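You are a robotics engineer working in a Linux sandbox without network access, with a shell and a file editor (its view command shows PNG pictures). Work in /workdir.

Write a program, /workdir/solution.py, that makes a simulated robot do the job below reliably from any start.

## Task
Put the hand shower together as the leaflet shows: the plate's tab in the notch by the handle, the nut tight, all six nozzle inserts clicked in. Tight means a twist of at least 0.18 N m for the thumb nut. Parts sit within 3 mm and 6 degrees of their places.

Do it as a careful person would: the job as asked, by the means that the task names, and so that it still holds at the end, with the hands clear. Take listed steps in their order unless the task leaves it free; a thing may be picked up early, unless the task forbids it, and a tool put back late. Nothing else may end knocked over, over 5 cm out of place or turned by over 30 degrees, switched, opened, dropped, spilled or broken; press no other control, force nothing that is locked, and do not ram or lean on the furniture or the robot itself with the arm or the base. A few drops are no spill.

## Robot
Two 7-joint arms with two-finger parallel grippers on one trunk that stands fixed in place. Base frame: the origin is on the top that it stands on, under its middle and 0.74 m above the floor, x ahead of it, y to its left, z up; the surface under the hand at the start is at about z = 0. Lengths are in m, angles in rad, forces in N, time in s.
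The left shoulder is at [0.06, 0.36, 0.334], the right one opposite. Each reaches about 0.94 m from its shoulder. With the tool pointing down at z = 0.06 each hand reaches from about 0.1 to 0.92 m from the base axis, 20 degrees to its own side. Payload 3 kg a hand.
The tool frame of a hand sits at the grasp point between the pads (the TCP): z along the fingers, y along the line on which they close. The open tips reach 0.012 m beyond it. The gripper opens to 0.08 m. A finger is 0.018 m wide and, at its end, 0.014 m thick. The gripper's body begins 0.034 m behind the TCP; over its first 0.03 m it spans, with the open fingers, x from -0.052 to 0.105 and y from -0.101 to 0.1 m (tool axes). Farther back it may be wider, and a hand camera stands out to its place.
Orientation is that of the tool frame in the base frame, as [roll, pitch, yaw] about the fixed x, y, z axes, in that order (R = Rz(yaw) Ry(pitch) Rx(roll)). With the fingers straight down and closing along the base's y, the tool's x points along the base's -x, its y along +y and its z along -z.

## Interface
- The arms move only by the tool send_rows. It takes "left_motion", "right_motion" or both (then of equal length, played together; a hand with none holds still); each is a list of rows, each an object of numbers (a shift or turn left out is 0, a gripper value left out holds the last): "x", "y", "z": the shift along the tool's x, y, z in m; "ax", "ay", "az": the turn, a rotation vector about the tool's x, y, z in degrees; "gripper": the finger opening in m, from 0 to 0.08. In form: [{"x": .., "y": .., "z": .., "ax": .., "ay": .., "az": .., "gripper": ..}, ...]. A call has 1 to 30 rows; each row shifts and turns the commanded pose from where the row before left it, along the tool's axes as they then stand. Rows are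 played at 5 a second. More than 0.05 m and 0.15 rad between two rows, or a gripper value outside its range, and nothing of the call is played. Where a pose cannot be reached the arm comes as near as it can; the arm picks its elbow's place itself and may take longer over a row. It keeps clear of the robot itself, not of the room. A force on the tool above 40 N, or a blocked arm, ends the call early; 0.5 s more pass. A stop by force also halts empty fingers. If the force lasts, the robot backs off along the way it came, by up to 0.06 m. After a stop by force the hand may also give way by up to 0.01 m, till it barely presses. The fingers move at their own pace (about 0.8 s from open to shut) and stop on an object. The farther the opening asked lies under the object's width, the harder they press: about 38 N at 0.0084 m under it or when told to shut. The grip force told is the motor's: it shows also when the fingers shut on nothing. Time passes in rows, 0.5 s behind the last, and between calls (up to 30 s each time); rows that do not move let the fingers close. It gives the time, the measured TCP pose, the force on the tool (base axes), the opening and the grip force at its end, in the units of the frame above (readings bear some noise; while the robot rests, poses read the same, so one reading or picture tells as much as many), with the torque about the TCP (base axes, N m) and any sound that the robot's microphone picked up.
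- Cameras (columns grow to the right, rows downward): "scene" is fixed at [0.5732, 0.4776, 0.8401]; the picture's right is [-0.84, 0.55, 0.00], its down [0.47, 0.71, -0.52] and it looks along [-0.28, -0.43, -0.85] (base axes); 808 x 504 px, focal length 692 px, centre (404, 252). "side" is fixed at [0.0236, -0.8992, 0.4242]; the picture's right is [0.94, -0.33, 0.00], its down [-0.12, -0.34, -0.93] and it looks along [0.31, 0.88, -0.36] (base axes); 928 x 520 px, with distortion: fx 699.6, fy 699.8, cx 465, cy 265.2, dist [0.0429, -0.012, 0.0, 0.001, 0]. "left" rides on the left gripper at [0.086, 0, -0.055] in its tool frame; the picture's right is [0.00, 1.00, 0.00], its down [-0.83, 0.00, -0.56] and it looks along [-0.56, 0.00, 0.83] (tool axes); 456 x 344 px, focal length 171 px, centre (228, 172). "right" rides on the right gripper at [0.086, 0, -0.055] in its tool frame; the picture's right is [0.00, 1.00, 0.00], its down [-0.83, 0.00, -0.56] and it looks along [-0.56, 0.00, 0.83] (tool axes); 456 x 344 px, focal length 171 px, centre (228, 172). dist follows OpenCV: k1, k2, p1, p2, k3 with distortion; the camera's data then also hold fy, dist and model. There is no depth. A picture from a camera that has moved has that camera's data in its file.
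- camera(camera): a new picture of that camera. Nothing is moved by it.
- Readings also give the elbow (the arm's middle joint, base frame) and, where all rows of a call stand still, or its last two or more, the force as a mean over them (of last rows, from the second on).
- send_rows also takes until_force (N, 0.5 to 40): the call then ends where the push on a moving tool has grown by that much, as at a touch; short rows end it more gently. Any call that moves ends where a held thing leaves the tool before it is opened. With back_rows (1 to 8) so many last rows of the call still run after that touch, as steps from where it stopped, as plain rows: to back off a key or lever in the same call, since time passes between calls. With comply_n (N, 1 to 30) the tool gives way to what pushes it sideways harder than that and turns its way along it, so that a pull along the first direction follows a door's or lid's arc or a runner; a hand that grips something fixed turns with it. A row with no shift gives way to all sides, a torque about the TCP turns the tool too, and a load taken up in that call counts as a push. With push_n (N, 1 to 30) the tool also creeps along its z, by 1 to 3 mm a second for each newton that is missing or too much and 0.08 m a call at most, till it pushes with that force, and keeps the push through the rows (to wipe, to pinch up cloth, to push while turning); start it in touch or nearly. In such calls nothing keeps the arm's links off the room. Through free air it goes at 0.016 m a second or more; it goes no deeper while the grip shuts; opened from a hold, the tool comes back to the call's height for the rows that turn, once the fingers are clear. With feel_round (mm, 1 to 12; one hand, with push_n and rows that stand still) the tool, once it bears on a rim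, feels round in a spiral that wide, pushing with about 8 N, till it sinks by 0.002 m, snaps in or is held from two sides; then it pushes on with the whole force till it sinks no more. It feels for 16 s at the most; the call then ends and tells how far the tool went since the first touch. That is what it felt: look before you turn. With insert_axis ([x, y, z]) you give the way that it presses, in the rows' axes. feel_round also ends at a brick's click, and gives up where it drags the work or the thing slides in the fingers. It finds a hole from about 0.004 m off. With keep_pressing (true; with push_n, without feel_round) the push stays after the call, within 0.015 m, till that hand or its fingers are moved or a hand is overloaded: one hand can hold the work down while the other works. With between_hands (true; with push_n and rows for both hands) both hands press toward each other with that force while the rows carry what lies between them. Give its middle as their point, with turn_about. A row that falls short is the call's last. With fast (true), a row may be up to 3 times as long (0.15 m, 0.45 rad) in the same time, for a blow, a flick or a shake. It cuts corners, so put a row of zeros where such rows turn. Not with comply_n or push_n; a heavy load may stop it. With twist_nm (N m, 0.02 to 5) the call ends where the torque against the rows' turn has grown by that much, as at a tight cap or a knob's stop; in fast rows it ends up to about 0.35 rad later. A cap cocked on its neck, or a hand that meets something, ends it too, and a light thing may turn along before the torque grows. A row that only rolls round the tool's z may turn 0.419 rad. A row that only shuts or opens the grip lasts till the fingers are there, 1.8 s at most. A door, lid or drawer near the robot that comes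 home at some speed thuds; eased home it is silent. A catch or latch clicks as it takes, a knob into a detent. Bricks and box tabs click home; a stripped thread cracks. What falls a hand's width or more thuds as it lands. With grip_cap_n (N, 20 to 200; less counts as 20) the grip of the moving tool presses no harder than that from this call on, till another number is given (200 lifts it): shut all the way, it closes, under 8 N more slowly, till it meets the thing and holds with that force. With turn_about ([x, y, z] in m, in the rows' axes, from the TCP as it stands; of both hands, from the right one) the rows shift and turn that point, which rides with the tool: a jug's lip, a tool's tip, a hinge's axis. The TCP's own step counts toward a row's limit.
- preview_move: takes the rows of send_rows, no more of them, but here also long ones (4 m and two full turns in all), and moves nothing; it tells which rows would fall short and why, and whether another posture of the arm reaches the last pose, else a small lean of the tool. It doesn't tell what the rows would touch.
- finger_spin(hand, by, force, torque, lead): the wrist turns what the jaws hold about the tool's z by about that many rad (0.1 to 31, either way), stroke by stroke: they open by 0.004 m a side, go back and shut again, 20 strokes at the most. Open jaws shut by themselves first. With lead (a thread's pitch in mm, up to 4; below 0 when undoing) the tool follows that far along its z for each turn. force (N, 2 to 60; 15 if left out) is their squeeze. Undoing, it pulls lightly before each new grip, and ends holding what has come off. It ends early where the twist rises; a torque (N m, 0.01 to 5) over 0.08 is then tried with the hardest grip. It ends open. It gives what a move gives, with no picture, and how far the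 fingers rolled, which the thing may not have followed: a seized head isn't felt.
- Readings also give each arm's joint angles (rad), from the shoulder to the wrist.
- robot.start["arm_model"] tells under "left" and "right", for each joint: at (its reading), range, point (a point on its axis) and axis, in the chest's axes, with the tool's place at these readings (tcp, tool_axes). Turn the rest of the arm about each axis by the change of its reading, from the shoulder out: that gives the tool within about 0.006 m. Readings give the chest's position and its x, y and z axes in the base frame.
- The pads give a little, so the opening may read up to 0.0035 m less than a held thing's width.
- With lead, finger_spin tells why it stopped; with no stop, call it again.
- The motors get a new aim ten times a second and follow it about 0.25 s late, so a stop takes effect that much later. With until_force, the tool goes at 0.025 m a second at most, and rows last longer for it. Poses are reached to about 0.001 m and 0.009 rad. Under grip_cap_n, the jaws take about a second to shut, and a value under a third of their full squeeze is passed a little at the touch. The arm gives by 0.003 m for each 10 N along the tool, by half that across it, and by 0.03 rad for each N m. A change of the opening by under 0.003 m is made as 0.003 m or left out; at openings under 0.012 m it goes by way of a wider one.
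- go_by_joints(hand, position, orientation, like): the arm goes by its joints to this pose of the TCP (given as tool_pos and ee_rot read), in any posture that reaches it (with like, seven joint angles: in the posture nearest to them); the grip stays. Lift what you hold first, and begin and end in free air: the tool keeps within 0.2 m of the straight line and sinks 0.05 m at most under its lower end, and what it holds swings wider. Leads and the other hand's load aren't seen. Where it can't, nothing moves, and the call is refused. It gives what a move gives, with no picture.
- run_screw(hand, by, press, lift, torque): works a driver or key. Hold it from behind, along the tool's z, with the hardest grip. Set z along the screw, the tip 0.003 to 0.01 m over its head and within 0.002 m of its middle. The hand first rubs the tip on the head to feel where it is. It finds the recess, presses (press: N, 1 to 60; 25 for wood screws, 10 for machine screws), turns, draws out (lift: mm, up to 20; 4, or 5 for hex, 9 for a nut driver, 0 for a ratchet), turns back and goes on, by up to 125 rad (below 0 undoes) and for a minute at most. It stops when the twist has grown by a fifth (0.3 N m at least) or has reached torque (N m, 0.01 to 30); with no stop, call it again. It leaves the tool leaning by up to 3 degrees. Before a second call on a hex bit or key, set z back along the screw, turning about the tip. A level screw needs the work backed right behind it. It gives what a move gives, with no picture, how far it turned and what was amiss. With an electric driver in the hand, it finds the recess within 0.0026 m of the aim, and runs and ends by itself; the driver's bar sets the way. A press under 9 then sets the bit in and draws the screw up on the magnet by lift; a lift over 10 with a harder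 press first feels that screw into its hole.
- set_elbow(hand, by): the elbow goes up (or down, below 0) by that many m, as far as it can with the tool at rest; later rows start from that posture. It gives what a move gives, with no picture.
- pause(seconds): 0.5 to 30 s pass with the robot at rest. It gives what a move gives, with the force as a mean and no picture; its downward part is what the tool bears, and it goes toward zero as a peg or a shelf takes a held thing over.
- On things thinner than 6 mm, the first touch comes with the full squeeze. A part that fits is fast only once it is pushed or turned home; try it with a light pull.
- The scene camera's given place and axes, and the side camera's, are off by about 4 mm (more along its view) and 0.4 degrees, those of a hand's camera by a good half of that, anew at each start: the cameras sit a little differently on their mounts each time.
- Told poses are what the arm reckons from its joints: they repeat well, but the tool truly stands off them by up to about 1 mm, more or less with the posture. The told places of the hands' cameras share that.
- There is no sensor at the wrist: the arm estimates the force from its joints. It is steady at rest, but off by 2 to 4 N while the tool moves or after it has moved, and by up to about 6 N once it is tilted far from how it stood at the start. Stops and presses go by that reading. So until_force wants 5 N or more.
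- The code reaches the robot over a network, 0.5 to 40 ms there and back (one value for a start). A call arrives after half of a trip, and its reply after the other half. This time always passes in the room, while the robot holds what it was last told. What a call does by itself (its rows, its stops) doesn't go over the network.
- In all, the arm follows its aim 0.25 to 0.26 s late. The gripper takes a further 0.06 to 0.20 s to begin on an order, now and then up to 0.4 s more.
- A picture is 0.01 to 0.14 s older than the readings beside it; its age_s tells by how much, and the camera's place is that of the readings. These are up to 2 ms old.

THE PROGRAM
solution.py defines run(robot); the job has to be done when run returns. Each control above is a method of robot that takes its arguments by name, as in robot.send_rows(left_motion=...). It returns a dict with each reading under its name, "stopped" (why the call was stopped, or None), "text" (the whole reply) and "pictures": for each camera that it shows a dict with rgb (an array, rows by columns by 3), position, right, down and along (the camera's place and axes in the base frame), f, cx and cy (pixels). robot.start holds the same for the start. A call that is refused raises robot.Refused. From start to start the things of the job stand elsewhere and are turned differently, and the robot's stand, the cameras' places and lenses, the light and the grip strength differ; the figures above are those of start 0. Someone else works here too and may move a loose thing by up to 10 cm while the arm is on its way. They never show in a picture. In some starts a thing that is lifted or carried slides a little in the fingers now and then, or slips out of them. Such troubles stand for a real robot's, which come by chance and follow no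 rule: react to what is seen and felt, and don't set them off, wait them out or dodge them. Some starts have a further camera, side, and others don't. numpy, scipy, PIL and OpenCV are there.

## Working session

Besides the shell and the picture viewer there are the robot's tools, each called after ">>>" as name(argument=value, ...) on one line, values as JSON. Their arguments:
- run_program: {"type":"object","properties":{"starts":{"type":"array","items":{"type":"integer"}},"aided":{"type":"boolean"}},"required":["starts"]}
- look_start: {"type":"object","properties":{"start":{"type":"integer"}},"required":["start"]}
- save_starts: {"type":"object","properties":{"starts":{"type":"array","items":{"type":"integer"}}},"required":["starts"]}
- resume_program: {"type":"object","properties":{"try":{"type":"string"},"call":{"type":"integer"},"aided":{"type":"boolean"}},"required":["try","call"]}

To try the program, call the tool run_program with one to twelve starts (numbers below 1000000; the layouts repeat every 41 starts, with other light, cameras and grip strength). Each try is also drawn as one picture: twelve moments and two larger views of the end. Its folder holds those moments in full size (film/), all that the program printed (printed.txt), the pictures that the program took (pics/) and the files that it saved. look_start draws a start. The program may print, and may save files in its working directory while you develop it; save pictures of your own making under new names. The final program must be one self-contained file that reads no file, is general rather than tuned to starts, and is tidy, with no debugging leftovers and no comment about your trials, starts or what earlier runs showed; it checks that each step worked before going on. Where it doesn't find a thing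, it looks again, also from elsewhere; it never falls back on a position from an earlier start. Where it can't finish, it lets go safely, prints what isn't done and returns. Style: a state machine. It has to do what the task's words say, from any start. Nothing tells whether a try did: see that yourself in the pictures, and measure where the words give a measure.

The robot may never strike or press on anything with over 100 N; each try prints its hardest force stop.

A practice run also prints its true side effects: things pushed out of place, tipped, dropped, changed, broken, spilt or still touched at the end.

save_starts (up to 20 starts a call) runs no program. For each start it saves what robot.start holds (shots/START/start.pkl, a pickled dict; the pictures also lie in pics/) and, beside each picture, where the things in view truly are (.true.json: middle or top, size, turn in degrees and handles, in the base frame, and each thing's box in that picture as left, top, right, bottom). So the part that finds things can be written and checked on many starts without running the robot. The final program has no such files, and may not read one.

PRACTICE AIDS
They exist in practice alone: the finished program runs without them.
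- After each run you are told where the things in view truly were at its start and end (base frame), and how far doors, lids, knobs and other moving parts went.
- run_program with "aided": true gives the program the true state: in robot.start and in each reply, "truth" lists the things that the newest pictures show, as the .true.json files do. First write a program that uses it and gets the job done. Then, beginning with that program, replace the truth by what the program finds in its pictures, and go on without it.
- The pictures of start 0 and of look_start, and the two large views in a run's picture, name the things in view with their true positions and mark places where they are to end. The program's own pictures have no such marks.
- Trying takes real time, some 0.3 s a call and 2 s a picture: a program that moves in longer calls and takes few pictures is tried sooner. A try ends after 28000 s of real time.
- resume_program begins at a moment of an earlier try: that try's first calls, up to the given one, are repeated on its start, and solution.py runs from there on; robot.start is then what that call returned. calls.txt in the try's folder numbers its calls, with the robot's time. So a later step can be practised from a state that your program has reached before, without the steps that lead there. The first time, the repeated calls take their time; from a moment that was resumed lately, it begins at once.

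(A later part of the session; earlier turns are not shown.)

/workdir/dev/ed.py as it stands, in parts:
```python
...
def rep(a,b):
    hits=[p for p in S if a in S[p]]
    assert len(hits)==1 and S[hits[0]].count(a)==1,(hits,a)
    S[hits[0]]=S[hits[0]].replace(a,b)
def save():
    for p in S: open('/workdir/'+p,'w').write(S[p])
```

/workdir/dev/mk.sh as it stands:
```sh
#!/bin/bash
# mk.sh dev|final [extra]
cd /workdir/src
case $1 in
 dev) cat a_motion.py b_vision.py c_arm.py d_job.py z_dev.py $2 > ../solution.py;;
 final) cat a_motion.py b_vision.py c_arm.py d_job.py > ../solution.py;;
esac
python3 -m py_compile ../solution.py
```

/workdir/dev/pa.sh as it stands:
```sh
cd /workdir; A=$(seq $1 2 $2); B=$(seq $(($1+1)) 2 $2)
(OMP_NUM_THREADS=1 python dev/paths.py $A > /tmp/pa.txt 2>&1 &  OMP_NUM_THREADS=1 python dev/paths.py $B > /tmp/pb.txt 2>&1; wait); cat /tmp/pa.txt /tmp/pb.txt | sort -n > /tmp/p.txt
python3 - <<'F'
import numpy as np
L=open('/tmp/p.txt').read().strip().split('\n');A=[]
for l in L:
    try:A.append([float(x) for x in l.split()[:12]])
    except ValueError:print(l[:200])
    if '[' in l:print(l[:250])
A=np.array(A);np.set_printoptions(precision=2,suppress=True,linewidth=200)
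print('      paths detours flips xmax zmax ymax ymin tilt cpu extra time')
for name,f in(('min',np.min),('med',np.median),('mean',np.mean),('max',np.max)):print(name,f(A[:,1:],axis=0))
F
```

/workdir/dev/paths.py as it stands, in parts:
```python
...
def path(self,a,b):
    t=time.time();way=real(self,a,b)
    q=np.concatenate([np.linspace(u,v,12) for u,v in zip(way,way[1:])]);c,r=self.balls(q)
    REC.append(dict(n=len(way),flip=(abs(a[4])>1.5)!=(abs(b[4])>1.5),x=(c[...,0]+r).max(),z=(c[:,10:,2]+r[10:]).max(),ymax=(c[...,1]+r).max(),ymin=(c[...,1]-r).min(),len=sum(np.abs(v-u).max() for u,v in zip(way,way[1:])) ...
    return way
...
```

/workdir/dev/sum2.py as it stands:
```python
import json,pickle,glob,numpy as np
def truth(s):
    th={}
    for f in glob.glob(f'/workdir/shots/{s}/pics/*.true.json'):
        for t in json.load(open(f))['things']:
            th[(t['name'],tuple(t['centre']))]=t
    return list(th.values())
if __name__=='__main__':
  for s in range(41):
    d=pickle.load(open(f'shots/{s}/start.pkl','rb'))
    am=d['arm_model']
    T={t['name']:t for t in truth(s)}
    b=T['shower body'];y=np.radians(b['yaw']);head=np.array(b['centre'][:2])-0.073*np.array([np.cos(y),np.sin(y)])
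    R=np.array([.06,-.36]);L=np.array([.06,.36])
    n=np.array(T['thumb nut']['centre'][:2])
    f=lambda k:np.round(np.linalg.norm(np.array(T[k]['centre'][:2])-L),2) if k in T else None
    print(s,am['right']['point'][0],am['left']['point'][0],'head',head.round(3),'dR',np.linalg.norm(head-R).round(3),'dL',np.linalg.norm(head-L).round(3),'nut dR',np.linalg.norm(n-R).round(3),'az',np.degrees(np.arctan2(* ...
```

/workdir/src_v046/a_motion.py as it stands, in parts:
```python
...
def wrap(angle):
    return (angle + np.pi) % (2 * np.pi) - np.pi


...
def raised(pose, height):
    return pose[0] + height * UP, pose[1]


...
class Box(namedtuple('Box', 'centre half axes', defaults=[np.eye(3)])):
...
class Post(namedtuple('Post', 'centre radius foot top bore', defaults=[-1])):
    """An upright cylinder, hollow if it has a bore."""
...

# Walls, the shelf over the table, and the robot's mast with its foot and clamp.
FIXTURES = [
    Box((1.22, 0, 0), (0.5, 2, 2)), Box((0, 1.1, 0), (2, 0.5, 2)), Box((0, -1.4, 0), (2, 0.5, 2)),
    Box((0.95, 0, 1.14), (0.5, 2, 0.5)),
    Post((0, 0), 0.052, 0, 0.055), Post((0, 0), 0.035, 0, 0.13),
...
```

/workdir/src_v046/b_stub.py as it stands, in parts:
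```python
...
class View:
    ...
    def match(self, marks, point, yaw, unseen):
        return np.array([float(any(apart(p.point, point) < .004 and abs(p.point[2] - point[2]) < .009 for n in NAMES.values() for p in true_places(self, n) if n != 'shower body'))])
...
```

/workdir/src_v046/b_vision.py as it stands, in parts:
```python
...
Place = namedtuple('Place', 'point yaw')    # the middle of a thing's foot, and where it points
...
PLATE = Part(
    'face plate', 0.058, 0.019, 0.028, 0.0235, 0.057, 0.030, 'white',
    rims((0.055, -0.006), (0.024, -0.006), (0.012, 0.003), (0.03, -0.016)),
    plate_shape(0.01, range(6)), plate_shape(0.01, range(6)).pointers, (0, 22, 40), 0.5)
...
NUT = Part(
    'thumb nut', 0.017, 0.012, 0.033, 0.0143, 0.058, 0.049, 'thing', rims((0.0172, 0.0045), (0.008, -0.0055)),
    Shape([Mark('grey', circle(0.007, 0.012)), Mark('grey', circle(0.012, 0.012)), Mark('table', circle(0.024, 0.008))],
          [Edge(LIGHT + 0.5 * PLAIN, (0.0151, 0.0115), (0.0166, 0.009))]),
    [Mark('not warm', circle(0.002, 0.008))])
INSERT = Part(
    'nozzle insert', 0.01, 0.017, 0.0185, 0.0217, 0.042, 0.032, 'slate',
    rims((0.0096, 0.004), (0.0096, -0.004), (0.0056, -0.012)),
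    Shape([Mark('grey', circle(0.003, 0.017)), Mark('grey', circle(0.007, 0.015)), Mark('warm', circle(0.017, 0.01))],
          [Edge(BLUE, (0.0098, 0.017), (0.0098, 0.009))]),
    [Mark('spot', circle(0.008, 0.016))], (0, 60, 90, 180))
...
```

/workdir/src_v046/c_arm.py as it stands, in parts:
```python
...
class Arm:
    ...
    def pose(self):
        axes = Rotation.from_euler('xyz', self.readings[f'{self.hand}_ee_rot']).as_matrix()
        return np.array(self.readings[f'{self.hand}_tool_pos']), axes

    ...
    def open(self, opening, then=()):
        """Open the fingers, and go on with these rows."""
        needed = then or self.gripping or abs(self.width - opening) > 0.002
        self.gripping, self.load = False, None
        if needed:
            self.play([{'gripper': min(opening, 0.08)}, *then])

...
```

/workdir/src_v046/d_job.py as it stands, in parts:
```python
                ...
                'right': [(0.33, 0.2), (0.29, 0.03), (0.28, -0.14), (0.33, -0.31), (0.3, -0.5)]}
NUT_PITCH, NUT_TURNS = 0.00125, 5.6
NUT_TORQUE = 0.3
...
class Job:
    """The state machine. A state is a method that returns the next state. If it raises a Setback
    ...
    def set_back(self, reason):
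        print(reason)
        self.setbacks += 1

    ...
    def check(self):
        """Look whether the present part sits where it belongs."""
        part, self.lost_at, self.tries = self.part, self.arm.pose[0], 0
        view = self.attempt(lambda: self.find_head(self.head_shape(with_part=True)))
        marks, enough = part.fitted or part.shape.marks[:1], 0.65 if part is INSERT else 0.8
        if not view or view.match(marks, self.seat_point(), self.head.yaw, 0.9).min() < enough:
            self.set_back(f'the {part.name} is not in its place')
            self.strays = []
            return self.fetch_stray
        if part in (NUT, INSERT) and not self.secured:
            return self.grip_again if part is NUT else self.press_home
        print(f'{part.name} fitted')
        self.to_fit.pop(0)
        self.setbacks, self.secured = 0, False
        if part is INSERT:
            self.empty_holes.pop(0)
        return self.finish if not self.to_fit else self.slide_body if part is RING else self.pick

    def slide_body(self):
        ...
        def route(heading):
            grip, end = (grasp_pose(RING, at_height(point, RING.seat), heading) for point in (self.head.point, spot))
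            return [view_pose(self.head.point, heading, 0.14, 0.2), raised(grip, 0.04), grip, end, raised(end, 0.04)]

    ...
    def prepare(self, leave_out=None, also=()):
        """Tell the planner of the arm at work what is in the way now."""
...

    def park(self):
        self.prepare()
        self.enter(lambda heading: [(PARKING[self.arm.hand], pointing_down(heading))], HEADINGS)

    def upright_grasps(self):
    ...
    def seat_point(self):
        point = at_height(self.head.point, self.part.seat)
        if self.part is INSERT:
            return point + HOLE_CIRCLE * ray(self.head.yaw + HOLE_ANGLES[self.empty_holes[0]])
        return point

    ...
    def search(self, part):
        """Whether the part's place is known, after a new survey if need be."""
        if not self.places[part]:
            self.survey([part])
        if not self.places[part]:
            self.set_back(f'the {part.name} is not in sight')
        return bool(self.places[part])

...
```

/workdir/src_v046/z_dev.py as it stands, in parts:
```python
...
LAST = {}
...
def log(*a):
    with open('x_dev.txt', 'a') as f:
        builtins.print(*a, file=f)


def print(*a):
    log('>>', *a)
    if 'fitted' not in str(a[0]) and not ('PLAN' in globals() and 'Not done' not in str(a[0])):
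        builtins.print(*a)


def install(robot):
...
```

```bash
cd /workdir; cat src/b_vision.py
```

```text
# --------------------------------------------------------------------------------------- parts

Place = namedtuple('Place', 'point yaw')    # the middle of a thing's foot, and where it points
# How a dropped part lies: its middle, the height of its lowest point, its tilt and which way that goes.
Lie = namedtuple('Lie', 'score middle floor tilt yaw')
# Points of a thing, or of its surroundings, that all have one look.
Mark = namedtuple('Mark', 'look points')
# A round outline with more of a colour inside than outside. Its radius and height are given for
# the side away from the camera, and for the side toward it if they differ there.
Edge = namedtuple('Edge', 'colour far near centre', defaults=[None, np.zeros(3)])
# Marks are the same all round, and the first lies on the thing itself; pointers tell its yaw.
Shape = namedtuple('Shape', 'marks edges pointers', defaults=[()])

LIGHT, PLAIN, BLUE = np.array([[0.7, 0.7, 0.7], [3.7, -7.4, 3.7], [-1.4, 0, 1.4]])


@dataclass(eq=False)
class Part:
    name: str
    radius: float
    height: float
    width: float    # between the fingers
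    hold: float     # height of the grasp point over the part's foot
    entry: float    # height of the foot where the part first meets the head
    seat: float     # height of the foot once the part is fitted
    look: str
    rims: np.ndarray    # points on its outline, from where the fingers take it if it has been dropped
    shape: Shape
    fitted: list = None     # its marks once it is fitted, where the shape's first won't do
    rests: tuple = (0, 90)  # the tilts, in degrees, at which it tends to lie and which its outline tells apart
    by_rim: float = 0.0     # how far it is told by the contrast along its first rim, rather than by its look


def circle(radius, z, centre=0.0, count=24):
    return centre + radius * ray(np.arange(count) * 2 * np.pi / count) + z * UP


def rims(*circles):
    return np.concatenate([circle(radius, z, count=16) for radius, z in circles])


def plate_shape(top, empty_holes, *pointers):
    """The face plate with its top at this height, and inserts in all but the empty holes."""
    holes = HOLE_CIRCLE * ray(HOLE_ANGLES)
    edges = [Edge(-LIGHT, (0.006, top), centre=hole) if number in empty_holes
             else Edge(-LIGHT, (0.01, top + 0.009), (0.01, top), hole) for number, hole in enumerate(holes)]
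    return Shape([Mark('white', circle(0.052, top)), Mark('table', circle(0.064, top - 0.003))],
                 [Edge(LIGHT, (0.0558, top), (0.0558, top - 0.002)), *edges],
                 [Mark('spot', circle(0.002, top, holes[:, None], 4).reshape(-1, 3)),
                  Mark('white', HOLE_CIRCLE * ray(HOLE_ANGLES + np.pi / 6) + top * UP),
                  Mark('dark', circle(0.002, top, 0.058 * ray(0), 6)), *pointers])


HOLE_ANGLES = np.radians([30, 90, 150, 210, 270, 330])
HOLE_CIRCLE = 0.038
HANDLE_WIDTH = 0.026
HANDLE = Mark('not table', np.linspace((0.07, 0, 0.024), (0.12, 0, 0.024), 12))
STUD = Mark('warm', circle(0.0015, 0.056))
BODY_SHAPE = Shape([Mark('not table', circle(0.051, 0.035)), Mark('table', circle(0.062, 0.035)),
                    Mark('warm', np.linspace((0, 0, 0.035), (0, 0, 0.056), 4)), Mark('not warm', circle(0.04, 0.0125))],
                   [Edge(PLAIN, (0.0563, 0.034)), Edge(-LIGHT, (0.0043, 0.0125), centre=0.042 * ray(0))],
                   [HANDLE])
LEAFLET_MARKS = [Mark('not table', np.linspace((0.01, -0.2, 0.02), (0.01, 0.2, 0.02), 21)),
                 Mark('table', np.linspace((-0.012, -0.2, 0), (-0.012, 0.2, 0), 21))] + [
    Mark(look, np.linspace((0.005, side * y, 0.01), (0.03, side * y, 0.057), 4))
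    for side in (-1, 1) for look, y in (('not table', 0.198), ('table', 0.222))]

DISC = Part(
    'flow disc', 0.027, 0.009, 0.053, 0.0143, 0.057, 0.012, 'blue', rims((0.0265, 0.004), (0.0265, -0.004)),
    Shape([Mark('blue', circle(0.0245, 0.009)), Mark('blue', circle(0.012, 0.009)),
           Mark('table', circle(0.034, 0.005))],
          [Edge(BLUE + 0.5 * LIGHT, (0.027, 0.008))]))
ROTOR = Part(
    'rotor', 0.014, 0.012, 0.027, 0.0143, 0.057, 0.021, 'orange', rims((0.0134, 0.0055), (0.0134, -0.0055)),
    Shape([Mark('orange', circle(0.0105, 0.012)), Mark('table', circle(0.022, 0.006))],
          [Edge(-BLUE, (0.0138, 0.012), (0.0138, 0.001))]))
PLATE = Part(
    'face plate', 0.058, 0.019, 0.028, 0.0235, 0.057, 0.030, 'white',
    rims((0.055, -0.006), (0.024, -0.006), (0.012, 0.003), (0.03, -0.016)),
    plate_shape(0.01, range(6)), plate_shape(0.01, range(6)).pointers, (0, 22, 40), 0.5)
RING = Part(
    'spray ring', 0.0203, 0.008, 0.040, 0.0143, 0.057, 0.040, 'dark', rims((0.0195, 0.0035), (0.0195, -0.0035)),
    Shape([Mark('dark', circle(0.0175, 0.006)), Mark('table', circle(0.006, 0.004)),
           Mark('table', circle(0.028, 0.004))],
          [Edge(PLAIN, (0.0203, 0.008), (0.0203, 0)), Edge(-PLAIN, (0.0148, 0), (0.0148, 0.008))]),
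    [Mark('dark', circle(0.0175, 0.006)), Mark('not dark', circle(0.0115, 0.009))])
NUT = Part(
    'thumb nut', 0.017, 0.012, 0.033, 0.0143, 0.058, 0.049, 'thing', rims((0.0172, 0.0045), (0.008, -0.0055)),
    Shape([Mark('grey', circle(0.007, 0.012)), Mark('grey', circle(0.012, 0.012)), Mark('table', circle(0.024, 0.008))],
          [Edge(LIGHT + 0.5 * PLAIN, (0.0151, 0.0115), (0.0166, 0.009))]),
    [Mark('not warm', circle(0.002, 0.008))])
INSERT = Part(
    'nozzle insert', 0.01, 0.017, 0.0185, 0.0217, 0.042, 0.032, 'slate',
    rims((0.0096, 0.004), (0.0096, -0.004), (0.0056, -0.012)),
    Shape([Mark('grey', circle(0.003, 0.017)), Mark('grey', circle(0.007, 0.015)), Mark('warm', circle(0.017, 0.01))],
          [Edge(BLUE, (0.0098, 0.017), (0.0098, 0.009))]),
    [Mark('spot', circle(0.008, 0.016))], (0, 60, 90, 180))
INSERT_FOOT = 0.006     # as the inserts stand in their board
# On the plate, the nut has no look of its own; only the rim of its top shows.
NUT_ON_PLATE = replace(NUT, rims=rims((0.016, 0.004), (0.012, -0.0055)), rests=(0, 15, 30), by_rim=1.0)


def blob(part):
    """A loose description of a part, however it lies on the table."""
    core = np.concatenate([circle(share * part.radius, 0.01) for share in ((0.85,) if part is RING else (0.3, 0.7))])
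    return Shape([Mark(part.look, core), Mark(f'not {part.look}', circle(part.radius + 0.013, 0.008))], [])


def posts(part, foot):
    """Cylinders that enclose an upright part."""
    steps = [(part.radius, 0.01), (part.width / 2, part.height)] if part is PLATE else [(part.radius, part.height)]
    return [Post(foot, radius, 0, foot[2] + height) for radius, height in steps]


def leaflet_box(foot):
    """The leaning leaflet and the space behind it; till it is found, all that it might take up."""
    point, yaw = foot or Place(np.array([0.41, -0.12, 0]), 0.0)
    axes = turn(2, yaw) @ turn(1, 0.484)
    return Box(point + axes @ (0.1, 0, 0.15), (0.1, 0.21 if foot else 0.42, 0.152), axes)


# -------------------------------------------------------------------------------------- vision

CAMERA = np.array([0.086, 0, -0.055])       # in the tool frame
FINGER_ROW, PLATE_ROW = 208, 120            # the fingers, or a held plate, hide the picture from here down
GOOD_MATCH = 0.55


def ramp(values, none, full):
    return np.clip((values - none) / (full - none), 0, 1)


def grid(centre, reach, step):
    """Level points up to reach from the centre."""
    steps = np.arange(-reach, reach + step / 2, step)
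    offsets = np.stack(np.meshgrid(steps, steps, [0]), -1).reshape(-1, 3)
    return centre + offsets[np.linalg.norm(offsets, axis=1) < reach + step / 2]


class View:
    """A hand camera's picture, with its colours taken relative to the table's."""

    def __init__(self, picture, mount, load=None):
        self.picture, self.mount = picture, mount
        self.last_row = PLATE_ROW if load is PLATE else FINGER_ROW
        rgb = picture['rgb'].astype(np.float32) + 6
        red, green, blue = np.log(cv2.GaussianBlur(rgb, (0, 0), 0.8)).transpose(2, 0, 1)
        tints = np.stack([(red + green + blue) / 3, green - (red + blue) / 2, blue - red], -1)
        greenest = np.percentile(tints[:FINGER_ROW, :, 1], 90)
        table = np.median(tints[np.abs(tints[..., 1] - greenest) < 0.05], axis=0)
        self.light, greener, bluer = (tints - table).transpose(2, 0, 1)
        neutral = table - (0, 0.135, 0.07)
        self.rgb = rgb / np.exp(neutral @ [[1, 1, 1], [-1 / 3, 2 / 3, -1 / 3], [-1 / 2, 0, 1 / 2]])
        untinted = ramp(np.abs(bluer), 0.45, 0.25)
        plain = ramp(greener, -0.04, -0.09)
        darker = cv2.morphologyEx(self.light, cv2.MORPH_BLACKHAT, np.ones((41, 41)))
        warm, thing = ramp(bluer, -0.2, -0.4), plain * untinted
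        by_wood = cv2.dilate(warm, np.ones((5, 5)))     # wood tints what is next to it
        cool = np.maximum(ramp(bluer, -0.06, -0.03), by_wood)
        self.looks = {'table': (1 - plain) * untinted, 'spot': ramp(darker, 0.1, 0.25), 'thing': thing,
                      'blue': ramp(bluer, 0.2, 0.5), 'warm': warm, 'orange': ramp(bluer, -0.5, -0.9),
                      'white': thing * ramp(self.light, 0.05, 0.3), 'grey': thing * ramp(self.light, -0.4, -0.2),
                      'slate': thing * cool * ramp(self.light, 0.5, 0.3),
                      'dark': ramp(greener, -0.02, -0.07) * ramp(self.light, 0.35, 0.1)}
        self.looks.update({f'not {name}': 1 - look for name, look in self.looks.items()})

    def project(self, points, mount=None):
        """Pixel columns and rows of points in the base frame."""
        picture, mount = self.picture, self.mount if mount is None else mount
        told_axes = np.array([picture['right'], picture['down'], picture['along']]).T
        seen = ((points - picture['position']) @ told_axes - mount[:3]) @ Rotation.from_rotvec(mount[3:]).as_matrix()
        centre = np.array([picture['cx'], picture['cy']]) - 0.5
        return centre + picture['f'] * seen[..., :2] / np.maximum(seen[..., 2:], 1e-3)

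    def shows(self, pixels):
        return ((pixels > 0) & (pixels < (self.rgb.shape[1] - 1, self.last_row))).all(-1)

    def share(self, look, pixels, unseen=0.4):
        """The share of these pixels that has this look."""
        shown = self.shows(pixels)
        columns, rows = np.moveaxis(np.where(shown[..., None], pixels + 0.5, 0).astype(int), -1, 0)
        return np.where(shown, self.looks[look][rows, columns], unseen).mean(-1)

    def match(self, marks, points, yaws=0.0, unseen=0.4):
        """How well each mark is met (0 to 1) by a thing at these points and yaws."""
        axes = turn(2, -np.asarray(yaws))
        return np.array([self.share(look, self.project(points[..., None, :] + spots @ axes), unseen)
                         for look, spots in marks])

    def fill(self, look, rims):
        """How well a thing with these rims fills a patch of this look (0 to 1), and leaves none of it over."""
        pixels, outward = self.project(rims), circle(1, 0, count=12)[:, :2]
        outermost = np.take_along_axis(pixels, (outward @ np.swapaxes(pixels, -1, -2)).argmax(-1)[..., None], -2)
        return 0.55 * self.share(look, pixels) + 0.45 * self.share(f'not {look}', outermost + 1.3 * outward)

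    def light_at(self, pixels):
        return map_coordinates(self.light, np.moveaxis(pixels, -1, 0)[::-1], order=1, mode='nearest')

    def contrast(self, rim):
        """How much of a rim runs along a step in brightness (0 to 1)."""
        pixels = self.project(rim)
        outward = pixels - pixels.mean(-2, keepdims=True)
        outward *= 1.5 / np.maximum(np.linalg.norm(outward, axis=-1, keepdims=True), 1e-3)
        return ramp(np.abs(self.light_at(pixels + outward) - self.light_at(pixels - outward)), 0.02, 0.12).mean(-1)

    def pit(self, point):
        """By how much a face is darker at this point than anywhere round about, as it is at a hole."""
        middle, about = (self.light_at(self.project(circle(radius, 0, point))) for radius in (0.002, 0.009))
        return about.min() - np.median(middle)

    def find(self, shape, points, most=1, yaw=None):
        """(score, place) for the best matches among these points. A known yaw stands in for unseen pointers."""
        scores, found = self.match(shape.marks, points), []
        merit = scores.min(0) + scores.mean(0)
        swings, unseen = (np.arange(-180, 180), 0.4) if yaw is None else (np.arange(-25, 26), 0.9)
        for _ in range(most + 2):
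            best = np.argmax(merit)
            if merit[best] < 2 * GOOD_MATCH:
                break
            merit[np.linalg.norm(points - points[best], axis=1) < 0.025] = 0
            centred = [edge for edge in shape.edges if not edge.centre.any()]
            place = self.refine(centred, Place(points[best], yaw or 0.0))
            if place and shape.pointers:
                yaws = (yaw or 0.0) + np.radians(swings)
                pointing = gaussian_filter(self.match(shape.pointers, place.point, yaws, unseen).mean(0), 2)
                place = self.refine(shape.edges, Place(place.point, yaws[np.argmax(pointing - 1e-4 * np.abs(swings))]))
            if place:
                score = min([*self.match(shape.marks, *place), *self.match(shape.pointers, *place, unseen)])
                found.append((score, place))
        return sorted([match for match in found if match[0] > GOOD_MATCH], key=lambda match: -match[0])[:most]

    def outline(self, edges, place, window):
        """Trace edges to a fraction of a pixel, up to window pixels from where place puts them.

        Gives their points in the thing's frame, the pixels at which they show, and the normals there.
        """
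        point, axes = place.point, turn(2, place.yaw)
        steps = np.arange(-window - 2, window + 2.01, 0.1)
        traces = []
        for colour, far, near, centre in edges:
            outward = circle(1, 0, count=int(np.clip(far[0] * 3000, 16, 96)))
            facing = outward @ ((self.picture['position'] - point) @ axes - centre) > far[0]
            radius, z = np.where(facing[:, None], near or far, far).T[:, :, None]
            rim = centre + radius * outward + z * UP
            pixels = self.project(point + rim @ axes.T)
            along = self.project(point + (rim + 1e-4 * np.cross(UP, outward)) @ axes.T) - pixels
            normals = along[:, ::-1] * (-1, 1) / np.linalg.norm(along, axis=1, keepdims=True)
            lines = pixels[:, None] + steps[:, None] * normals[:, None]
            profiles = map_coordinates(self.rgb @ colour, lines.T[::-1], order=1, mode='nearest').T
            fall = -10 * gaussian_filter(profiles, (0.7, 7), order=(0, 1), mode=('wrap', 'nearest'))[:, 20:-20]
            best = fall.argmax(1)
            sharp = (fall.max(1) > 0.06) & (best > 0) & (best < fall.shape[1] - 1) & self.shows(pixels)
            traces.append((rim[sharp], (pixels + steps[20 + best, None] * normals)[sharp], normals[sharp]))
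        return [np.concatenate(part) for part in zip(*traces)]

    def misses(self, outline, place, mount=None):
        """By how many pixels a thing at this place misses a traced outline."""
        rim, pixels, normals = outline
        return ((self.project(place.point + rim @ turn(2, -place.yaw), mount) - pixels) * normals).sum(1)

    def refine(self, edges, place):
        """The place that fits these edges best, or None where too little of them shows."""
        scale = self.picture['f'] / np.linalg.norm(place.point - self.picture['position'])
        for window in (max(3, 0.008 * scale), 3, 2.5) if edges else ():
            outline, start = self.outline(edges, place, window), place
            if len(outline[0]) < 12:
                return None
            change = least_squares(lambda x: np.append(self.misses(outline, nudged(start, x)), 0.1 * x),
                                   np.zeros(3), loss='soft_l1', f_scale=0.15 * window).x
            place = nudged(start, change)
        return place


def nudged(place, change):
    """A place shifted by so many mm along x and y, and turned by so many degrees."""
    return Place(place.point + (change[0] / 1000, change[1] / 1000, 0), place.yaw + np.radians(change[2]))


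def sight(view, shape, guess, reach):
    """The place of a thing that is up to reach from where it is thought to be, or None."""
    found = view.find(shape, grid(guess.point, reach, 0.002), yaw=guess.yaw)
    return found[0][1] if found else None


def scan(views, shape, foot=0.0, most=1, keep_off=()):
    """The places of such things anywhere in these views, the clearest first."""
    found = []
    for view in views:
        points = grid(at_height(view.picture['position'], foot), 0.33, 0.003)
        for obstacle in keep_off:
            points = points[obstacle.distance(points) > 0.006]
        found += view.find(shape, points, most)
    places = []
    for _, place in sorted(found, key=lambda match: -match[0]):
        if all(apart(place.point, other.point) > 0.025 for other in places):
            places.append(place)
    return places[:most]


def how_it_lies(views, part, near, reach, solids, keep_off):
    """How a dropped part lies up to reach from a point, such that it fills its outline in all views
    and rests on the table or the solids. Many guesses are drawn, and new ones ever closer round the best.
    """
    random = np.random.default_rng(0)
    rests = np.radians(part.rests)
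    steepest = rests[-1]
    guesses = random.uniform((-reach, -reach, 0, 0, -np.pi), (reach, reach, 0.065, steepest, np.pi), (30000, 5))
    for spread in np.geomspace(1, 0.03, 20):
        middles, tilts, yaws = at_height(near, 0) + guesses[:, :3], np.clip(guesses[:, 3], 0, steepest), guesses[:, 4]
        rims = middles[:, None] + part.rims @ (turn(1, -tilts) @ turn(2, -yaws))
        gaps = np.min([rims[..., 2], *(solid.distance(rims) for solid in solids)], axis=(0, 2))
        scores = (1 - part.by_rim) * np.mean([view.fill(part.look, rims) for view in views], axis=0)
        scores += part.by_rim and part.by_rim * np.mean([view.contrast(rims[:, :16]) for view in views], axis=0)
        scores -= 30 * np.maximum(np.abs(gaps - 0.0003) - 0.0007, 0)
        scores -= np.minimum(0.2 * np.abs(tilts[:, None] - rests).min(1), 0.035)
        scores -= sum(obstacle.distance(middles) < 0 for obstacle in keep_off)
        order = np.argsort(-scores)
        kinds = np.round(4 * tilts[order] / steepest)
        guesses = np.repeat(guesses[np.concatenate([order[kinds == kind][:40] for kind in range(5)])], 15, axis=0)
        guesses += spread * random.normal(0, (0.005, 0.005, 0.005, 0.4, 0.4), guesses.shape)
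    return Lie(*(values[order[0]] for values in (scores, middles, rims[..., 2].min(1), tilts, yaws)))


def find_board(inserts):
    """The board in which these inserts stand in two rows."""
    centre, (along, across), angle = cv2.minAreaRect(np.float32([place.point[:2] for place in inserts]))
    return Box(at_height(centre, 0), (0.082, 0.046, 0.014), turn(2, np.radians(angle + 90 * (along < across))))


def find_leaflet(views):
    """The middle of the leaflet's foot, which faces the robot from the far side of the table."""
    x, y, yaws = np.mgrid[0.38:0.62:0.008, -0.45:0.25:0.012, -0.3:0.31:0.05].reshape(3, -1)
    points = np.stack([x, y, 0 * x], 1)
    scores = sum(view.match(LEAFLET_MARKS, points, yaws) - 0.4 for view in views)
    best = np.argmax(scores[:2].sum(0) + 0.3 * scores[2:].sum(0))
    return Place(points[best], yaws[best]) if scores[:2, best].min() > 0.4 else None


def fit_mount(views, shape, places):
    """How the camera sits off its told place, from views of one thing; and that thing's place."""
    usual, start = np.array([0.0023, 0.0023, 0.005, 0.0044, 0.0044, 0.0044]), places[0]
    guess = np.append(views[-1].mount / usual, np.zeros(3))

    def misses(x):
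        return np.concatenate([0.5 * x[:6]] + [view.misses(outline, nudged(start, x[6:]), usual * x[:6])
                                               for view, outline in zip(views, outlines)])

    for window in (4, 2, 1.5):
        outlines = [view.outline(shape.edges, place, window) for view, place in zip(views, places)]
        guess = least_squares(misses, guess, loss='soft_l1', f_scale=0.3).x
        places = [nudged(start, guess[6:])] * len(views)
        for view in views:
            view.mount = usual * guess[:6]
    if np.median(np.abs(misses(guess))) > 0.5:
        raise Setback('the views do not agree')
    return usual * guess[:6], places[0]
```

```bash
cd /workdir; cat dev/fake.py; cat dev/paths.py; cat dev/edge.py; cat dev/ed.py
```

```text
# kinematic stand-in for the robot, to exercise planning and the state machine offline
import sys,time,io,contextlib,traceback;sys.path.insert(0,'/workdir/dev')
from sum2 import truth
import pickle,numpy as np
def build():
    G={}
    exec(compile(''.join(open(f'/workdir/src/{f}.py').read() for f in ('a_motion','b_vision','b_stub','c_arm','d_job')),'sol','exec'),G);return G
class Fake:
    class Refused(Exception):pass
    def __init__(s,G,n):
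        n0,n=n,n%41;s.G=G;d=pickle.load(open(f'/workdir/shots/{n}/start.pkl','rb'));s.start=d
        s.T=[dict(t) for t in truth(n)]
        if not any(t['name']=='flow disc' for t in s.T): s.T.append(dict(name='flow disc',centre=[.13,-.05,.005],yaw=0,tilt=0,foot_top_z=[0,.009]))
        ins=[t for t in s.T if t['name']=='nozzle insert']
        if len(ins)<6:
            s.T=[t for t in s.T if t not in ins];x=min(t['centre'][0] for t in ins) if ins else .349;y=max(t['centre'][1] for t in ins) if ins else -.3
            s.T+=[dict(name='nozzle insert',centre=[x+.052*i,y-.055*j,.015],yaw=0,tilt=0,foot_top_z=[.006,.023]) for i in(0,1) for j in(0,1,2)]
        if n0>40:
            rng=np.random.default_rng(n0);RAD={'flow disc':.027,'rotor':.014,'face plate':.056,'spray ring':.02,'thumb nut':.017,'shower body':.13,'nozzle insert':.04}
            for t in s.T:
                if t['name'] in('nozzle insert','leaflet'):continue
                for k in range(50):
                    a=rng.uniform(0,6.3);c=np.array(t['centre'])+rng.uniform(.03,.1)*np.array([np.cos(a),np.sin(a),0])
                    lf=[u for u in s.T if u['name']=='leaflet'][0]
                    if all(np.hypot(*(c-u['centre'])[:2])>RAD[t['name']]+RAD[u['name']]+.02 for u in s.T if u is not t and u['name'] in RAD) and c[0]>.08 and c[0]+min(RAD[t['name']],.056)<lf['centre'][0]-.12 and min(np.hypot(c[0]-.06,abs(c[1])-.36)-.11,np.hypot(c[0],c[1])-.06)>min(RAD[t['name']],.07):
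                        t['centre']=c;break
        s.P={h:G['Planner'](h,d['arm_model'][h]) for h in('left','right')}
        s.q={h:np.array(d[h+'_joint angles'])*G['JOINT_SIGNS'][h] for h in s.P};s.w={h:.08 for h in s.P};s.held={h:None for h in s.P};s.t=0;s.shut=dict(left=0,right=0);s.hist=[];s.calls=0;s.pics=0
    def reply(s,text='',stopped=None):
        r=dict(t=round(s.t,1),text=text,stopped=stopped);s.calls+=1
        for h in s.P:
            p,R=s.P[h].tool_pose(s.q[h]);r[h+'_tool_pos']=p;r[h+'_ee_rot']=s.G['Rotation'].from_matrix(R).as_euler('xyz');r[h+'_width']=s.w[h];r[h+'_joint angles']=s.q[h]*s.G['JOINT_SIGNS'][h];r[h+'_force']=[0,0,0];r[h+'_finger_force']=30*s.shut[h]
        return r
    def setq(s,h,q):
        p0,R0=s.P[h].tool_pose(s.q[h]);s.q[h]=q;s.hist.append((h,q));p,R=s.P[h].tool_pose(q);t=s.held[h]
        if t and not(t['name']=='thumb nut' and t.get('on')):
            group=[t]
            if t['name']=='spray ring' and t.get('on'): group=[u for u in s.T if u.get('on') or u['name']=='shower body']
            for u in group:
                c0=np.array(u['centre']);c=p+R@R0.T@(c0-p0) if len(group)==1 else c0+(p-p0)*[1,1,0];u['centre']=c;u['foot_top_z']=[z+c[2]-c0[2] for z in u['foot_top_z']]
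                if len(group)==1:D=R@R0.T;u['yaw']+=np.degrees(np.arctan2(D[1,0],D[0,0]))
    def send_rows(s,left_motion=None,right_motion=None,until_force=None,push_n=None,twist_nm=None,**k):
        G=s.G;h='left' if left_motion else 'right';p,R=s.P[h].tool_pose(s.q[h]);s.t+=1
        for r in [] if until_force==22 else left_motion or right_motion:
            s.t+=.2;p=p+R@[r.get(a,0) for a in'xyz'];R=R@G['Rotation'].from_rotvec([r.get(a,0) for a in('ax','ay','az')],degrees=True).as_matrix()
            q,m=G['follow'](s.P[h].shoulder,s.q[h][None],p[None],R[None]);s.setq(h,np.clip(q[0],*s.P[h].limits.T))
            if 'gripper' in r:
                s.t+=1;s.shut[h]=r['gripper']==0
                if r['gripper']>0:
                    s.w[h]=r['gripper']
                    if s.held[h] and s.held[h]['centre'][2]>.012 and s.held[h]['foot_top_z'][0]>.008:s.held[h]['on']=True
                    s.held[h]=None
                else:
                    c=[t for t in s.T if np.hypot(*(np.array(t['centre'])-p)[:2])<.012 and abs(t['centre'][2]-p[2])<.02 and not(t.get('on') and t['name'] not in('spray ring','thumb nut'))];c.sort(key=lambda t:-t['centre'][2])
                    if c:s.held[h]=c[0];s.w[h]={p.name:p.width for p in(G[k] for k in('DISC','ROTOR','PLATE','RING','NUT','INSERT'))}[c[0]['name']]
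                    else:s.w[h]=.026 if h=='right' else 0
        return s.reply('heard: snap' if until_force==22 else '','twist' if twist_nm==.3 else None)
    def go_by_joints(s,hand,position,orientation,like):
        G=s.G;q,m=G['follow'](s.P[hand].shoulder,(np.array(like)*G['JOINT_SIGNS'][hand])[None],np.array([position]),G['Rotation'].from_euler('xyz',orientation).as_matrix()[None])
        s.t+=1+np.abs(q[0]-s.q[hand]).max()/.75;s.setq(hand,q[0]);return s.reply()
    def preview_move(s,**k):return dict(text='every row is in reach')
    def finger_spin(s,hand,**k):
        s.held[hand]['on']=True;s.held[hand]=None;s.t+=170;s.w[hand]=.042;r=s.reply('',"the twist rose");r['fingers rolled']=30;return r
    def camera(s,camera):
        s.G['TRUTH'][:]=[dict(t) for t in s.T];s.pics+=1;return dict(pictures={camera:None},truth=s.G['TRUTH'])
if __name__=='__main__':
    G=build()
    for n in map(int,sys.argv[1:]):
        r=Fake(G,n);out=io.StringIO();t=time.time()
        with contextlib.redirect_stdout(out):
            try:G['run'](r)
            except Exception:traceback.print_exc(file=out)
        L=[l for l in out.getvalue().split('\n') if l and 'fitted' not in l and 'snap' not in l]
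        if L==['The hand shower is put together.']: print(n,end=' ',flush=True);continue
        print('\n',n,f'cpu {time.time()-t:.0f} sim {r.t:.0f}',len(L),[l[:70] for l in dict.fromkeys(L)][-4:],[(t['name'][-5:],np.round(t['centre'][:2],2).tolist()) for t in r.T if not t.get('on') and t['name'][-3:] not in('ert','let')][:3] if 'put together' not in L[-1] else '',flush=True)
# statistics of the planned joint paths in the kinematic stand-in
import sys;sys.path.insert(0,'/workdir/dev')
from fake import *
G=build();P=G['Planner'];real=P.path;REC=[]
def path(self,a,b):
    t=time.time();way=real(self,a,b)
    q=np.concatenate([np.linspace(u,v,12) for u,v in zip(way,way[1:])]);c,r=self.balls(q)
    REC.append(dict(n=len(way),flip=(abs(a[4])>1.5)!=(abs(b[4])>1.5),x=(c[...,0]+r).max(),z=(c[:,10:,2]+r[10:]).max(),ymax=(c[...,1]+r).max(),ymin=(c[...,1]-r).min(),len=sum(np.abs(v-u).max() for u,v in zip(way,way[1:])),direct=np.abs(b-a).max(),tilt=np.degrees(np.arccos(-G['chain'](self.shoulder,q)[-1][1][:,2,2].max())),t=time.time()-t))
    return way
P.path=path
for n in map(int,sys.argv[1:]):
    REC.clear();r=Fake(G,n);out=io.StringIO()
    with contextlib.redirect_stdout(out):G['run'](r)
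    L=[l for l in out.getvalue().split('\n') if l and 'fitted' not in l and 'put together' not in l]
    print(n,len(REC),sum(e['n']>2 for e in REC),sum(e['flip'] for e in REC),*[f"{f(e[k] for e in REC):.2f}" for k,f in(('x',max),('z',max),('ymax',max),('ymin',min),('tilt',max),('t',max))],f"{max(e['len']-e['direct'] for e in REC):.1f} {r.t:.0f}",[l[:60] for l in dict.fromkeys(L)][-3:] or '')
import pickle,numpy as np,cv2,sys,os
from sum2 import truth
def edges(n):
    d=pickle.load(open(f'/workdir/shots/{n}/start.pkl','rb'));out=[]
    for name,p in d['pictures'].items():
        if name=='side':continue
        rgb=np.log(cv2.GaussianBlur(p['rgb'].astype(np.float32)+6,(0,0),1));g=rgb[...,1]-(rgb[...,0]+rgb[...,2])/2;b=rgb[...,2]-rgb[...,0]
        hi=np.percentile(g,97);m=((g>hi-.06)&(np.abs(b-np.median(b[g>hi-.03]))<.15)).astype(np.uint8);m=cv2.morphologyEx(m,cv2.MORPH_OPEN,np.ones((5,5)))
        v,u=np.nonzero(m);r=np.array(p['along'])+((u-p['cx'])/p['f'])[:,None]*p['right']+((v-p['cy'])/p['f'])[:,None]*p['down']
        P=p['position']-r*(p['position'][2]/r[:,2:]);P=P[(r[:,2]<-.2)]
        out.append((name,np.percentile(P[:,0],99.7),np.percentile(P[:,1],99.8),np.percentile(P[:,1],.2)))
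    return d,out
if __name__=='__main__':
  for n in list(range(41))+[116,117,120,122]:
    d,o=edges(n);T=truth(n%41);ins=[t['centre'][0] for t in T if t['name']=='nozzle insert'];lf=[t['centre'][0] for t in T if t['name']=='leaflet']
    print(n,'ins',ins and min(ins),'leaf',lf,'tools',d['left_tool_pos'][0],d['right_tool_pos'][0],' '.join(f'{a[0]}:{x:.3f}' for a,x,y,z in o))
FILES=['src/a_motion.py','src/b_vision.py','src/c_arm.py','src/d_job.py']
S={p:open('/workdir/'+p).read() for p in FILES}
def rep(a,b):
    hits=[p for p in S if a in S[p]]
    assert len(hits)==1 and S[hits[0]].count(a)==1,(hits,a)
    S[hits[0]]=S[hits[0]].replace(a,b)
def save():
    for p in S: open('/workdir/'+p,'w').write(S[p])
```

```bash
cd /workdir; ls; ls runs 2>/dev/null | tail -20; 
```

```text
__pycache__
dev
pics
runs
shots
sol_v035.py
sol_v045.py
sol_v046.py
solution.py
src
src_v023
src_v029
src_v033
src_v035
src_v037
src_v044
src_v045
src_v046
start0
045_start107
045_start108
045_start109
045_start110
045_start111
046_start103
046_start112
046_start113
046_start114
046_start115
046_start116
046_start117
046_start118
046_start119
046_start120
046_start121
046_start122
048_start116
049_start122
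050_start122
```

```bash
cd /workdir; ls runs/046_start120 runs/048_start116 runs/050_start122; head -c 1500 runs/046_start120/calls.txt; echo; grep -h "seat\|until_force': 8" runs/044*/x_dev.txt 2>/dev/null | head -12 | cut -c1-260
```

```text
runs/046_start120:
calls.txt
film
film.png
pics
printed.txt
solution.py

runs/048_start116:
calls.txt
film
film.png
printed.txt
solution.py

runs/050_start122:
calls.txt
film
film.png
pics
printed.txt
solution.py
1 0.9 s send_rows
2 2.9 s send_rows
3 4.0 s send_rows
4 4.7 s send_rows
5 5.6 s go_by_joints
6 7.7 s go_by_joints
7 7.7 s camera
8 9.0 s go_by_joints
9 9.0 s camera
10 10.9 s go_by_joints
11 12.7 s go_by_joints
12 12.7 s camera
13 14.4 s go_by_joints
14 14.4 s camera
15 21.4 s go_by_joints
16 21.4 s camera
17 23.3 s go_by_joints
18 23.3 s camera
19 25.1 s go_by_joints
20 25.2 s camera
21 27.2 s go_by_joints
22 29.2 s go_by_joints
23 31.2 s go_by_joints
24 31.2 s camera
25 32.2 s send_rows
26 33.4 s go_by_joints
27 33.4 s preview_move
28 33.4 s camera
29 34.3 s send_rows
30 35.0 s send_rows
31 37.1 s send_rows
32 38.8 s send_rows
33 40.5 s send_rows
34 41.6 s send_rows
35 43.3 s go_by_joints
36 43.3 s preview_move
37 43.3 s camera
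38 44.5 s send_rows
39 45.2 s send_rows
40 48.7 s send_rows
41 49.6 s send_rows
42 50.8 s send_rows
43 51.9 s go_by_joints
44 51.9 s camera
45 52.9 s send_rows
46 55.9 s go_by_joints
47 58.0 s go_by_joints
48 60.0 s go_by_joints
49 62.1 s go_by_joints
50 63.6 s go_by_joints
51 63.6 s preview_move
52 63.6 s camera
53 65.0 s send_rows
54 67.1 s send_rows
55 68.7 s send_rows
56 70.6 s send_rows
57 72.0 s send_rows
58 74.9 s go_by_joints
59 74.9 s preview_move
60 75.8 s send_rows
61 79.1 s send_rows
62 80.0 s send_rows
63 81.3 s send_rows
64 82.2 s send_rows
65 84.2 s go_by_joints
66 86.0 s go_by_joints
67 87.8 s go_by_joints
68 87.8 s preview_move
69 87.8 s camera
70 88.8 s send_rows
71 90.9 s send_rows
72 92.3 s send_rows
73 94.2 s send_rows
74 95.3 s 
      seat [ 0.2457 -0.2128  0.0258]
      note left send_rows {'until_force': 8} 48.8 [ 0.2459 -0.2132  0.026 ] [-0.2, -0.9, 1.7] w 0.0528 ["stopped in row 15 (left hand): the force on the tool changed by as much as was asked; the commanded pose now lies on the row's line, as far along as the to
      seat [ 0.2456 -0.2119  0.0349]
      note left send_rows {'until_force': 8} 70.2 [ 0.2455 -0.213   0.0349] [-0.3, 0.1, -1.3] w 0.0262 ["stopped in row 13 (left hand): the force on the tool changed by as much as was asked; the commanded pose now lies on the row's line, as far along as the to
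      seat [ 0.2461 -0.2124  0.0538]
      note left send_rows {'until_force': 8} 93.7 [ 0.2458 -0.2134  0.0535] [-0.9, -0.1, -0.5] w 0.0284 ["stopped in row 10 (left hand): the force on the tool changed by as much as was asked; the commanded pose now lies on the row's line, as far along as the t
      seat [ 0.2459 -0.213   0.0543]
      note left send_rows {'until_force': 8} 124.6 [ 0.2451 -0.2139  0.0542] [-0.2, 0.3, 1.0] w 0.0396 ["stopped in row 8 (left hand): the force on the tool changed by as much as was asked; the commanded pose now lies on the row's line, as far along as the too
      seat [0.2968 0.1122 0.0632]
      note left send_rows {'until_force': 8} 239.9 [0.2969 0.1115 0.0698] [0.2, 0.7, -0.6] w 0.0328 ["stopped in row 4 (left hand): the force on the tool changed by as much as was asked; the commanded pose now lies on the row's line, as far along as the tool g
      seat [0.312  0.0783 0.0523]
      note right send_rows {'until_force': 8} 475.3 [0.3118 0.0787 0.0534] [0.7, -1.8, 0.2] w 0.0184 ["stopped in row 6 (right hand): the force on the tool changed by as much as was asked; the commanded pose now lies on the row's line, as far along as the tool
```

```bash
cd /workdir; python3 - <<'F'
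import glob,re,numpy as np,collections
D=collections.defaultdict(list)
for f in sorted(glob.glob('runs/0[2-4]*/x_dev.txt')):
    part=None;seat=None;last=None
    for l in open(f):
        if l.startswith('== '):
            if seat is not None and last is not None: D[part].append((round((last-seat)*1e3,1),f[5:17]))
            seat=last=None
            m=re.match(r'== (put_on_stud|put_in_hole) (.*) t=',l);part=m and m.group(2)
        elif part and l.strip().startswith('seat'):
            seat=float(l.split('[')[1].split(']')[0].split()[2])
        elif part and seat is not None and "{'until_force': 8}" in l or part and seat is not None and 'feel_round' in l:
            last=float(re.search(r'\} [\d.]+ \[(.*?)\]',l).group(1).split()[2])
for p,v in D.items():
    a=np.array([x for x,_ in v]);print(p,len(a),np.percentile(a,[0,5,50,95,100]),[x for x in v if p!='thumb nut' and p!='nozzle insert' and x[0]>1.2])
F
```

```text
flow disc 74 [-1.8 -0.3  0.1  0.5  4.2] [(4.2, '037_start48/'), (3.3, '038_start49/')]
rotor 78 [-1.    -0.315  0.     7.815 16.2  ] [(7.4, '023_start2/x'), (8.1, '023_start2/x'), (8.0, '023_start2/x'), (7.9, '023_start2/x'), (7.5, '023_start2/x'), (7.8, '023_start2/x'), (7.5, '023_start2/x'), (7.5, '023_start2/x'), (7.5, '023_start2/x'), (4.3, '024_start2/x'), (1.9, '033_start25/'), (2.6, '034_start30/'), (16.2, '039_start31/'), (2.3, '040_start5/x')]
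face plate 59 [-2.3  -0.31  0.    1.21  5.2 ] [(5.2, '024_start6/x'), (1.3, '033_start28/'), (1.7, '038_start46/')]
spray ring 58 [-0.9   -0.4    0.1    6.615  9.4  ] [(6.3, '024_start4/x'), (6.6, '024_start8/x'), (2.3, '029_start12/'), (6.7, '042_start5/x'), (9.4, '042_start5/x'), (7.7, '042_start5/x'), (6.0, '042_start5/x'), (6.1, '042_start5/x'), (6.5, '042_start5/x')]
thumb nut 45 [6.5  6.62 7.   8.36 9.5 ] []
nozzle insert 242 [-1.1    0.105  0.8    6.2   20.6  ] []
```

```bash
cd /workdir; python3 - <<'F'
import sys;sys.path.insert(0,'dev')
from ed import *
rep('''# Walls, the shelf over the table, and the robot's mast with its foot and clamp.
FIXTURES = [
    Box((1.22, 0, 0), (0.5, 2, 2)), Box((0, 1.1, 0), (2, 0.5, 2)), Box((0, -1.4, 0), (2, 0.5, 2)),
    Box((0.95, 0, 1.14), (0.5, 2, 0.5)),''','''# The walls and the shelf over the table, taken as nearer than they are; the mast with its foot and clamp.
FIXTURES = [
    Box((1.12, 0, 0), (0.5, 2, 2)), Box((0, 1.1, 0), (2, 0.5, 2)), Box((0, -1.4, 0), (2, 0.5, 2)),
    Box((0.89, 0, 1.14), (0.5, 2, 0.5)),''')
rep('''        part, self.lost_at, self.tries = self.part, self.arm.pose[0], 0
        view =''','''        part, notch, self.lost_at, self.tries = self.part, self.head.yaw, self.arm.pose[0], 0
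        view =''')
rep('''        if part in (NUT, INSERT) and not self.secured:
            return self.grip_again''','''        if part is PLATE and abs(wrap(self.head.yaw - notch)) > TAB_PLAY:
            self.set_back("the plate's tab has missed the notch")
            self.places[PLATE], self.head = [Place(self.seat_point(), self.head.yaw)], Place(self.head.point, notch)
            return self.pick
        if part in (NUT, INSERT) and not self.secured:
            return self.grip_again''')
rep('''NUT_PITCH, NUT_TURNS =''','''TAB_PLAY = np.radians(1.7)
NUT_PITCH, NUT_TURNS =''')
rep('''    def park(self):
        self.prepare()
''','''    def park(self):
        """Take the hand aside, and turn the arm's shoulder away from where the other arm works."""
        self.prepare(also=[Post(self.arm.planner.shoulder * (3, 0.72, 1), 0.045, 0.28, 0.39)])
''')
rep('''raised(grip, 0.04), grip, end, raised(end, 0.04)]''','''raised(grip, 0.025), grip, end, raised(end, 0.04)]''')
save()
F
cat > src/t_yaw.py <<'F'


def run(robot):
    global JOB
    install(robot)
    JOB = job = Job(robot)
    job.to_fit = job.to_fit[2:]
    real = job.put_on_stud
    errors = list(ERRORS[int(round(abs(job.left.pose[0][0]) * 1e4)) % len(ERRORS)])

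    def put_on_stud():
        if job.part is not PLATE:
            return None
        if job.arm.load and errors:
            e = errors.pop(0)
            job.in_hand = job.in_hand._replace(yaw=job.in_hand.yaw + np.radians(e))
            log('#### yaw error', e)
        return real()
    job.put_on_stud = put_on_stud
    real_check = job.check

    def check():
        before = job.head.yaw
        state = real_check()
        T = {t['name']: t for t in LAST['truth']}
        p, b = T.get('face plate'), T.get('shower body')
        seen = job.places[PLATE][0].yaw if job.places[PLATE] else job.head.yaw
        builtins.print('seen', round(np.degrees(wrap(seen - before)), 2), 'true', p and b and round(p['yaw'] - b['yaw'], 1), p and (p['centre'][2], p['tilt']), state.__name__)
        if job.part is not PLATE and errors:
            job.to_fit.insert(0, PLATE)
            job.places[PLATE], job.head = [Place(job.seat_point(), job.head.yaw)], Place(job.head.point, before)
            return job.pick
        return state if job.part is PLATE else None
    job.check = check
    job.run()


ERRORS = [(1.0, -1.4, 1.8, -2.2, 2.6, -3.4, 5)]
F
bash dev/mk.sh dev t_yaw.py; bash dev/pa.sh 0 40
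```

```text
      paths detours flips xmax zmax ymax ymin tilt cpu extra time
min [ 61.     6.     3.     0.59   0.63   0.53  -0.8   34.38   0.08   0.1  614.  ]
med [ 61.    13.     6.     0.6    0.64   0.55  -0.71  44.06   0.7    0.6  647.  ]
mean [ 61.83  12.73   7.17   0.6    0.64   0.54  -0.73  45.44   0.63   0.61 649.59]
max [ 65.    18.    14.     0.6    0.65   0.56  -0.69  57.3    1.82   1.4  714.  ]
```

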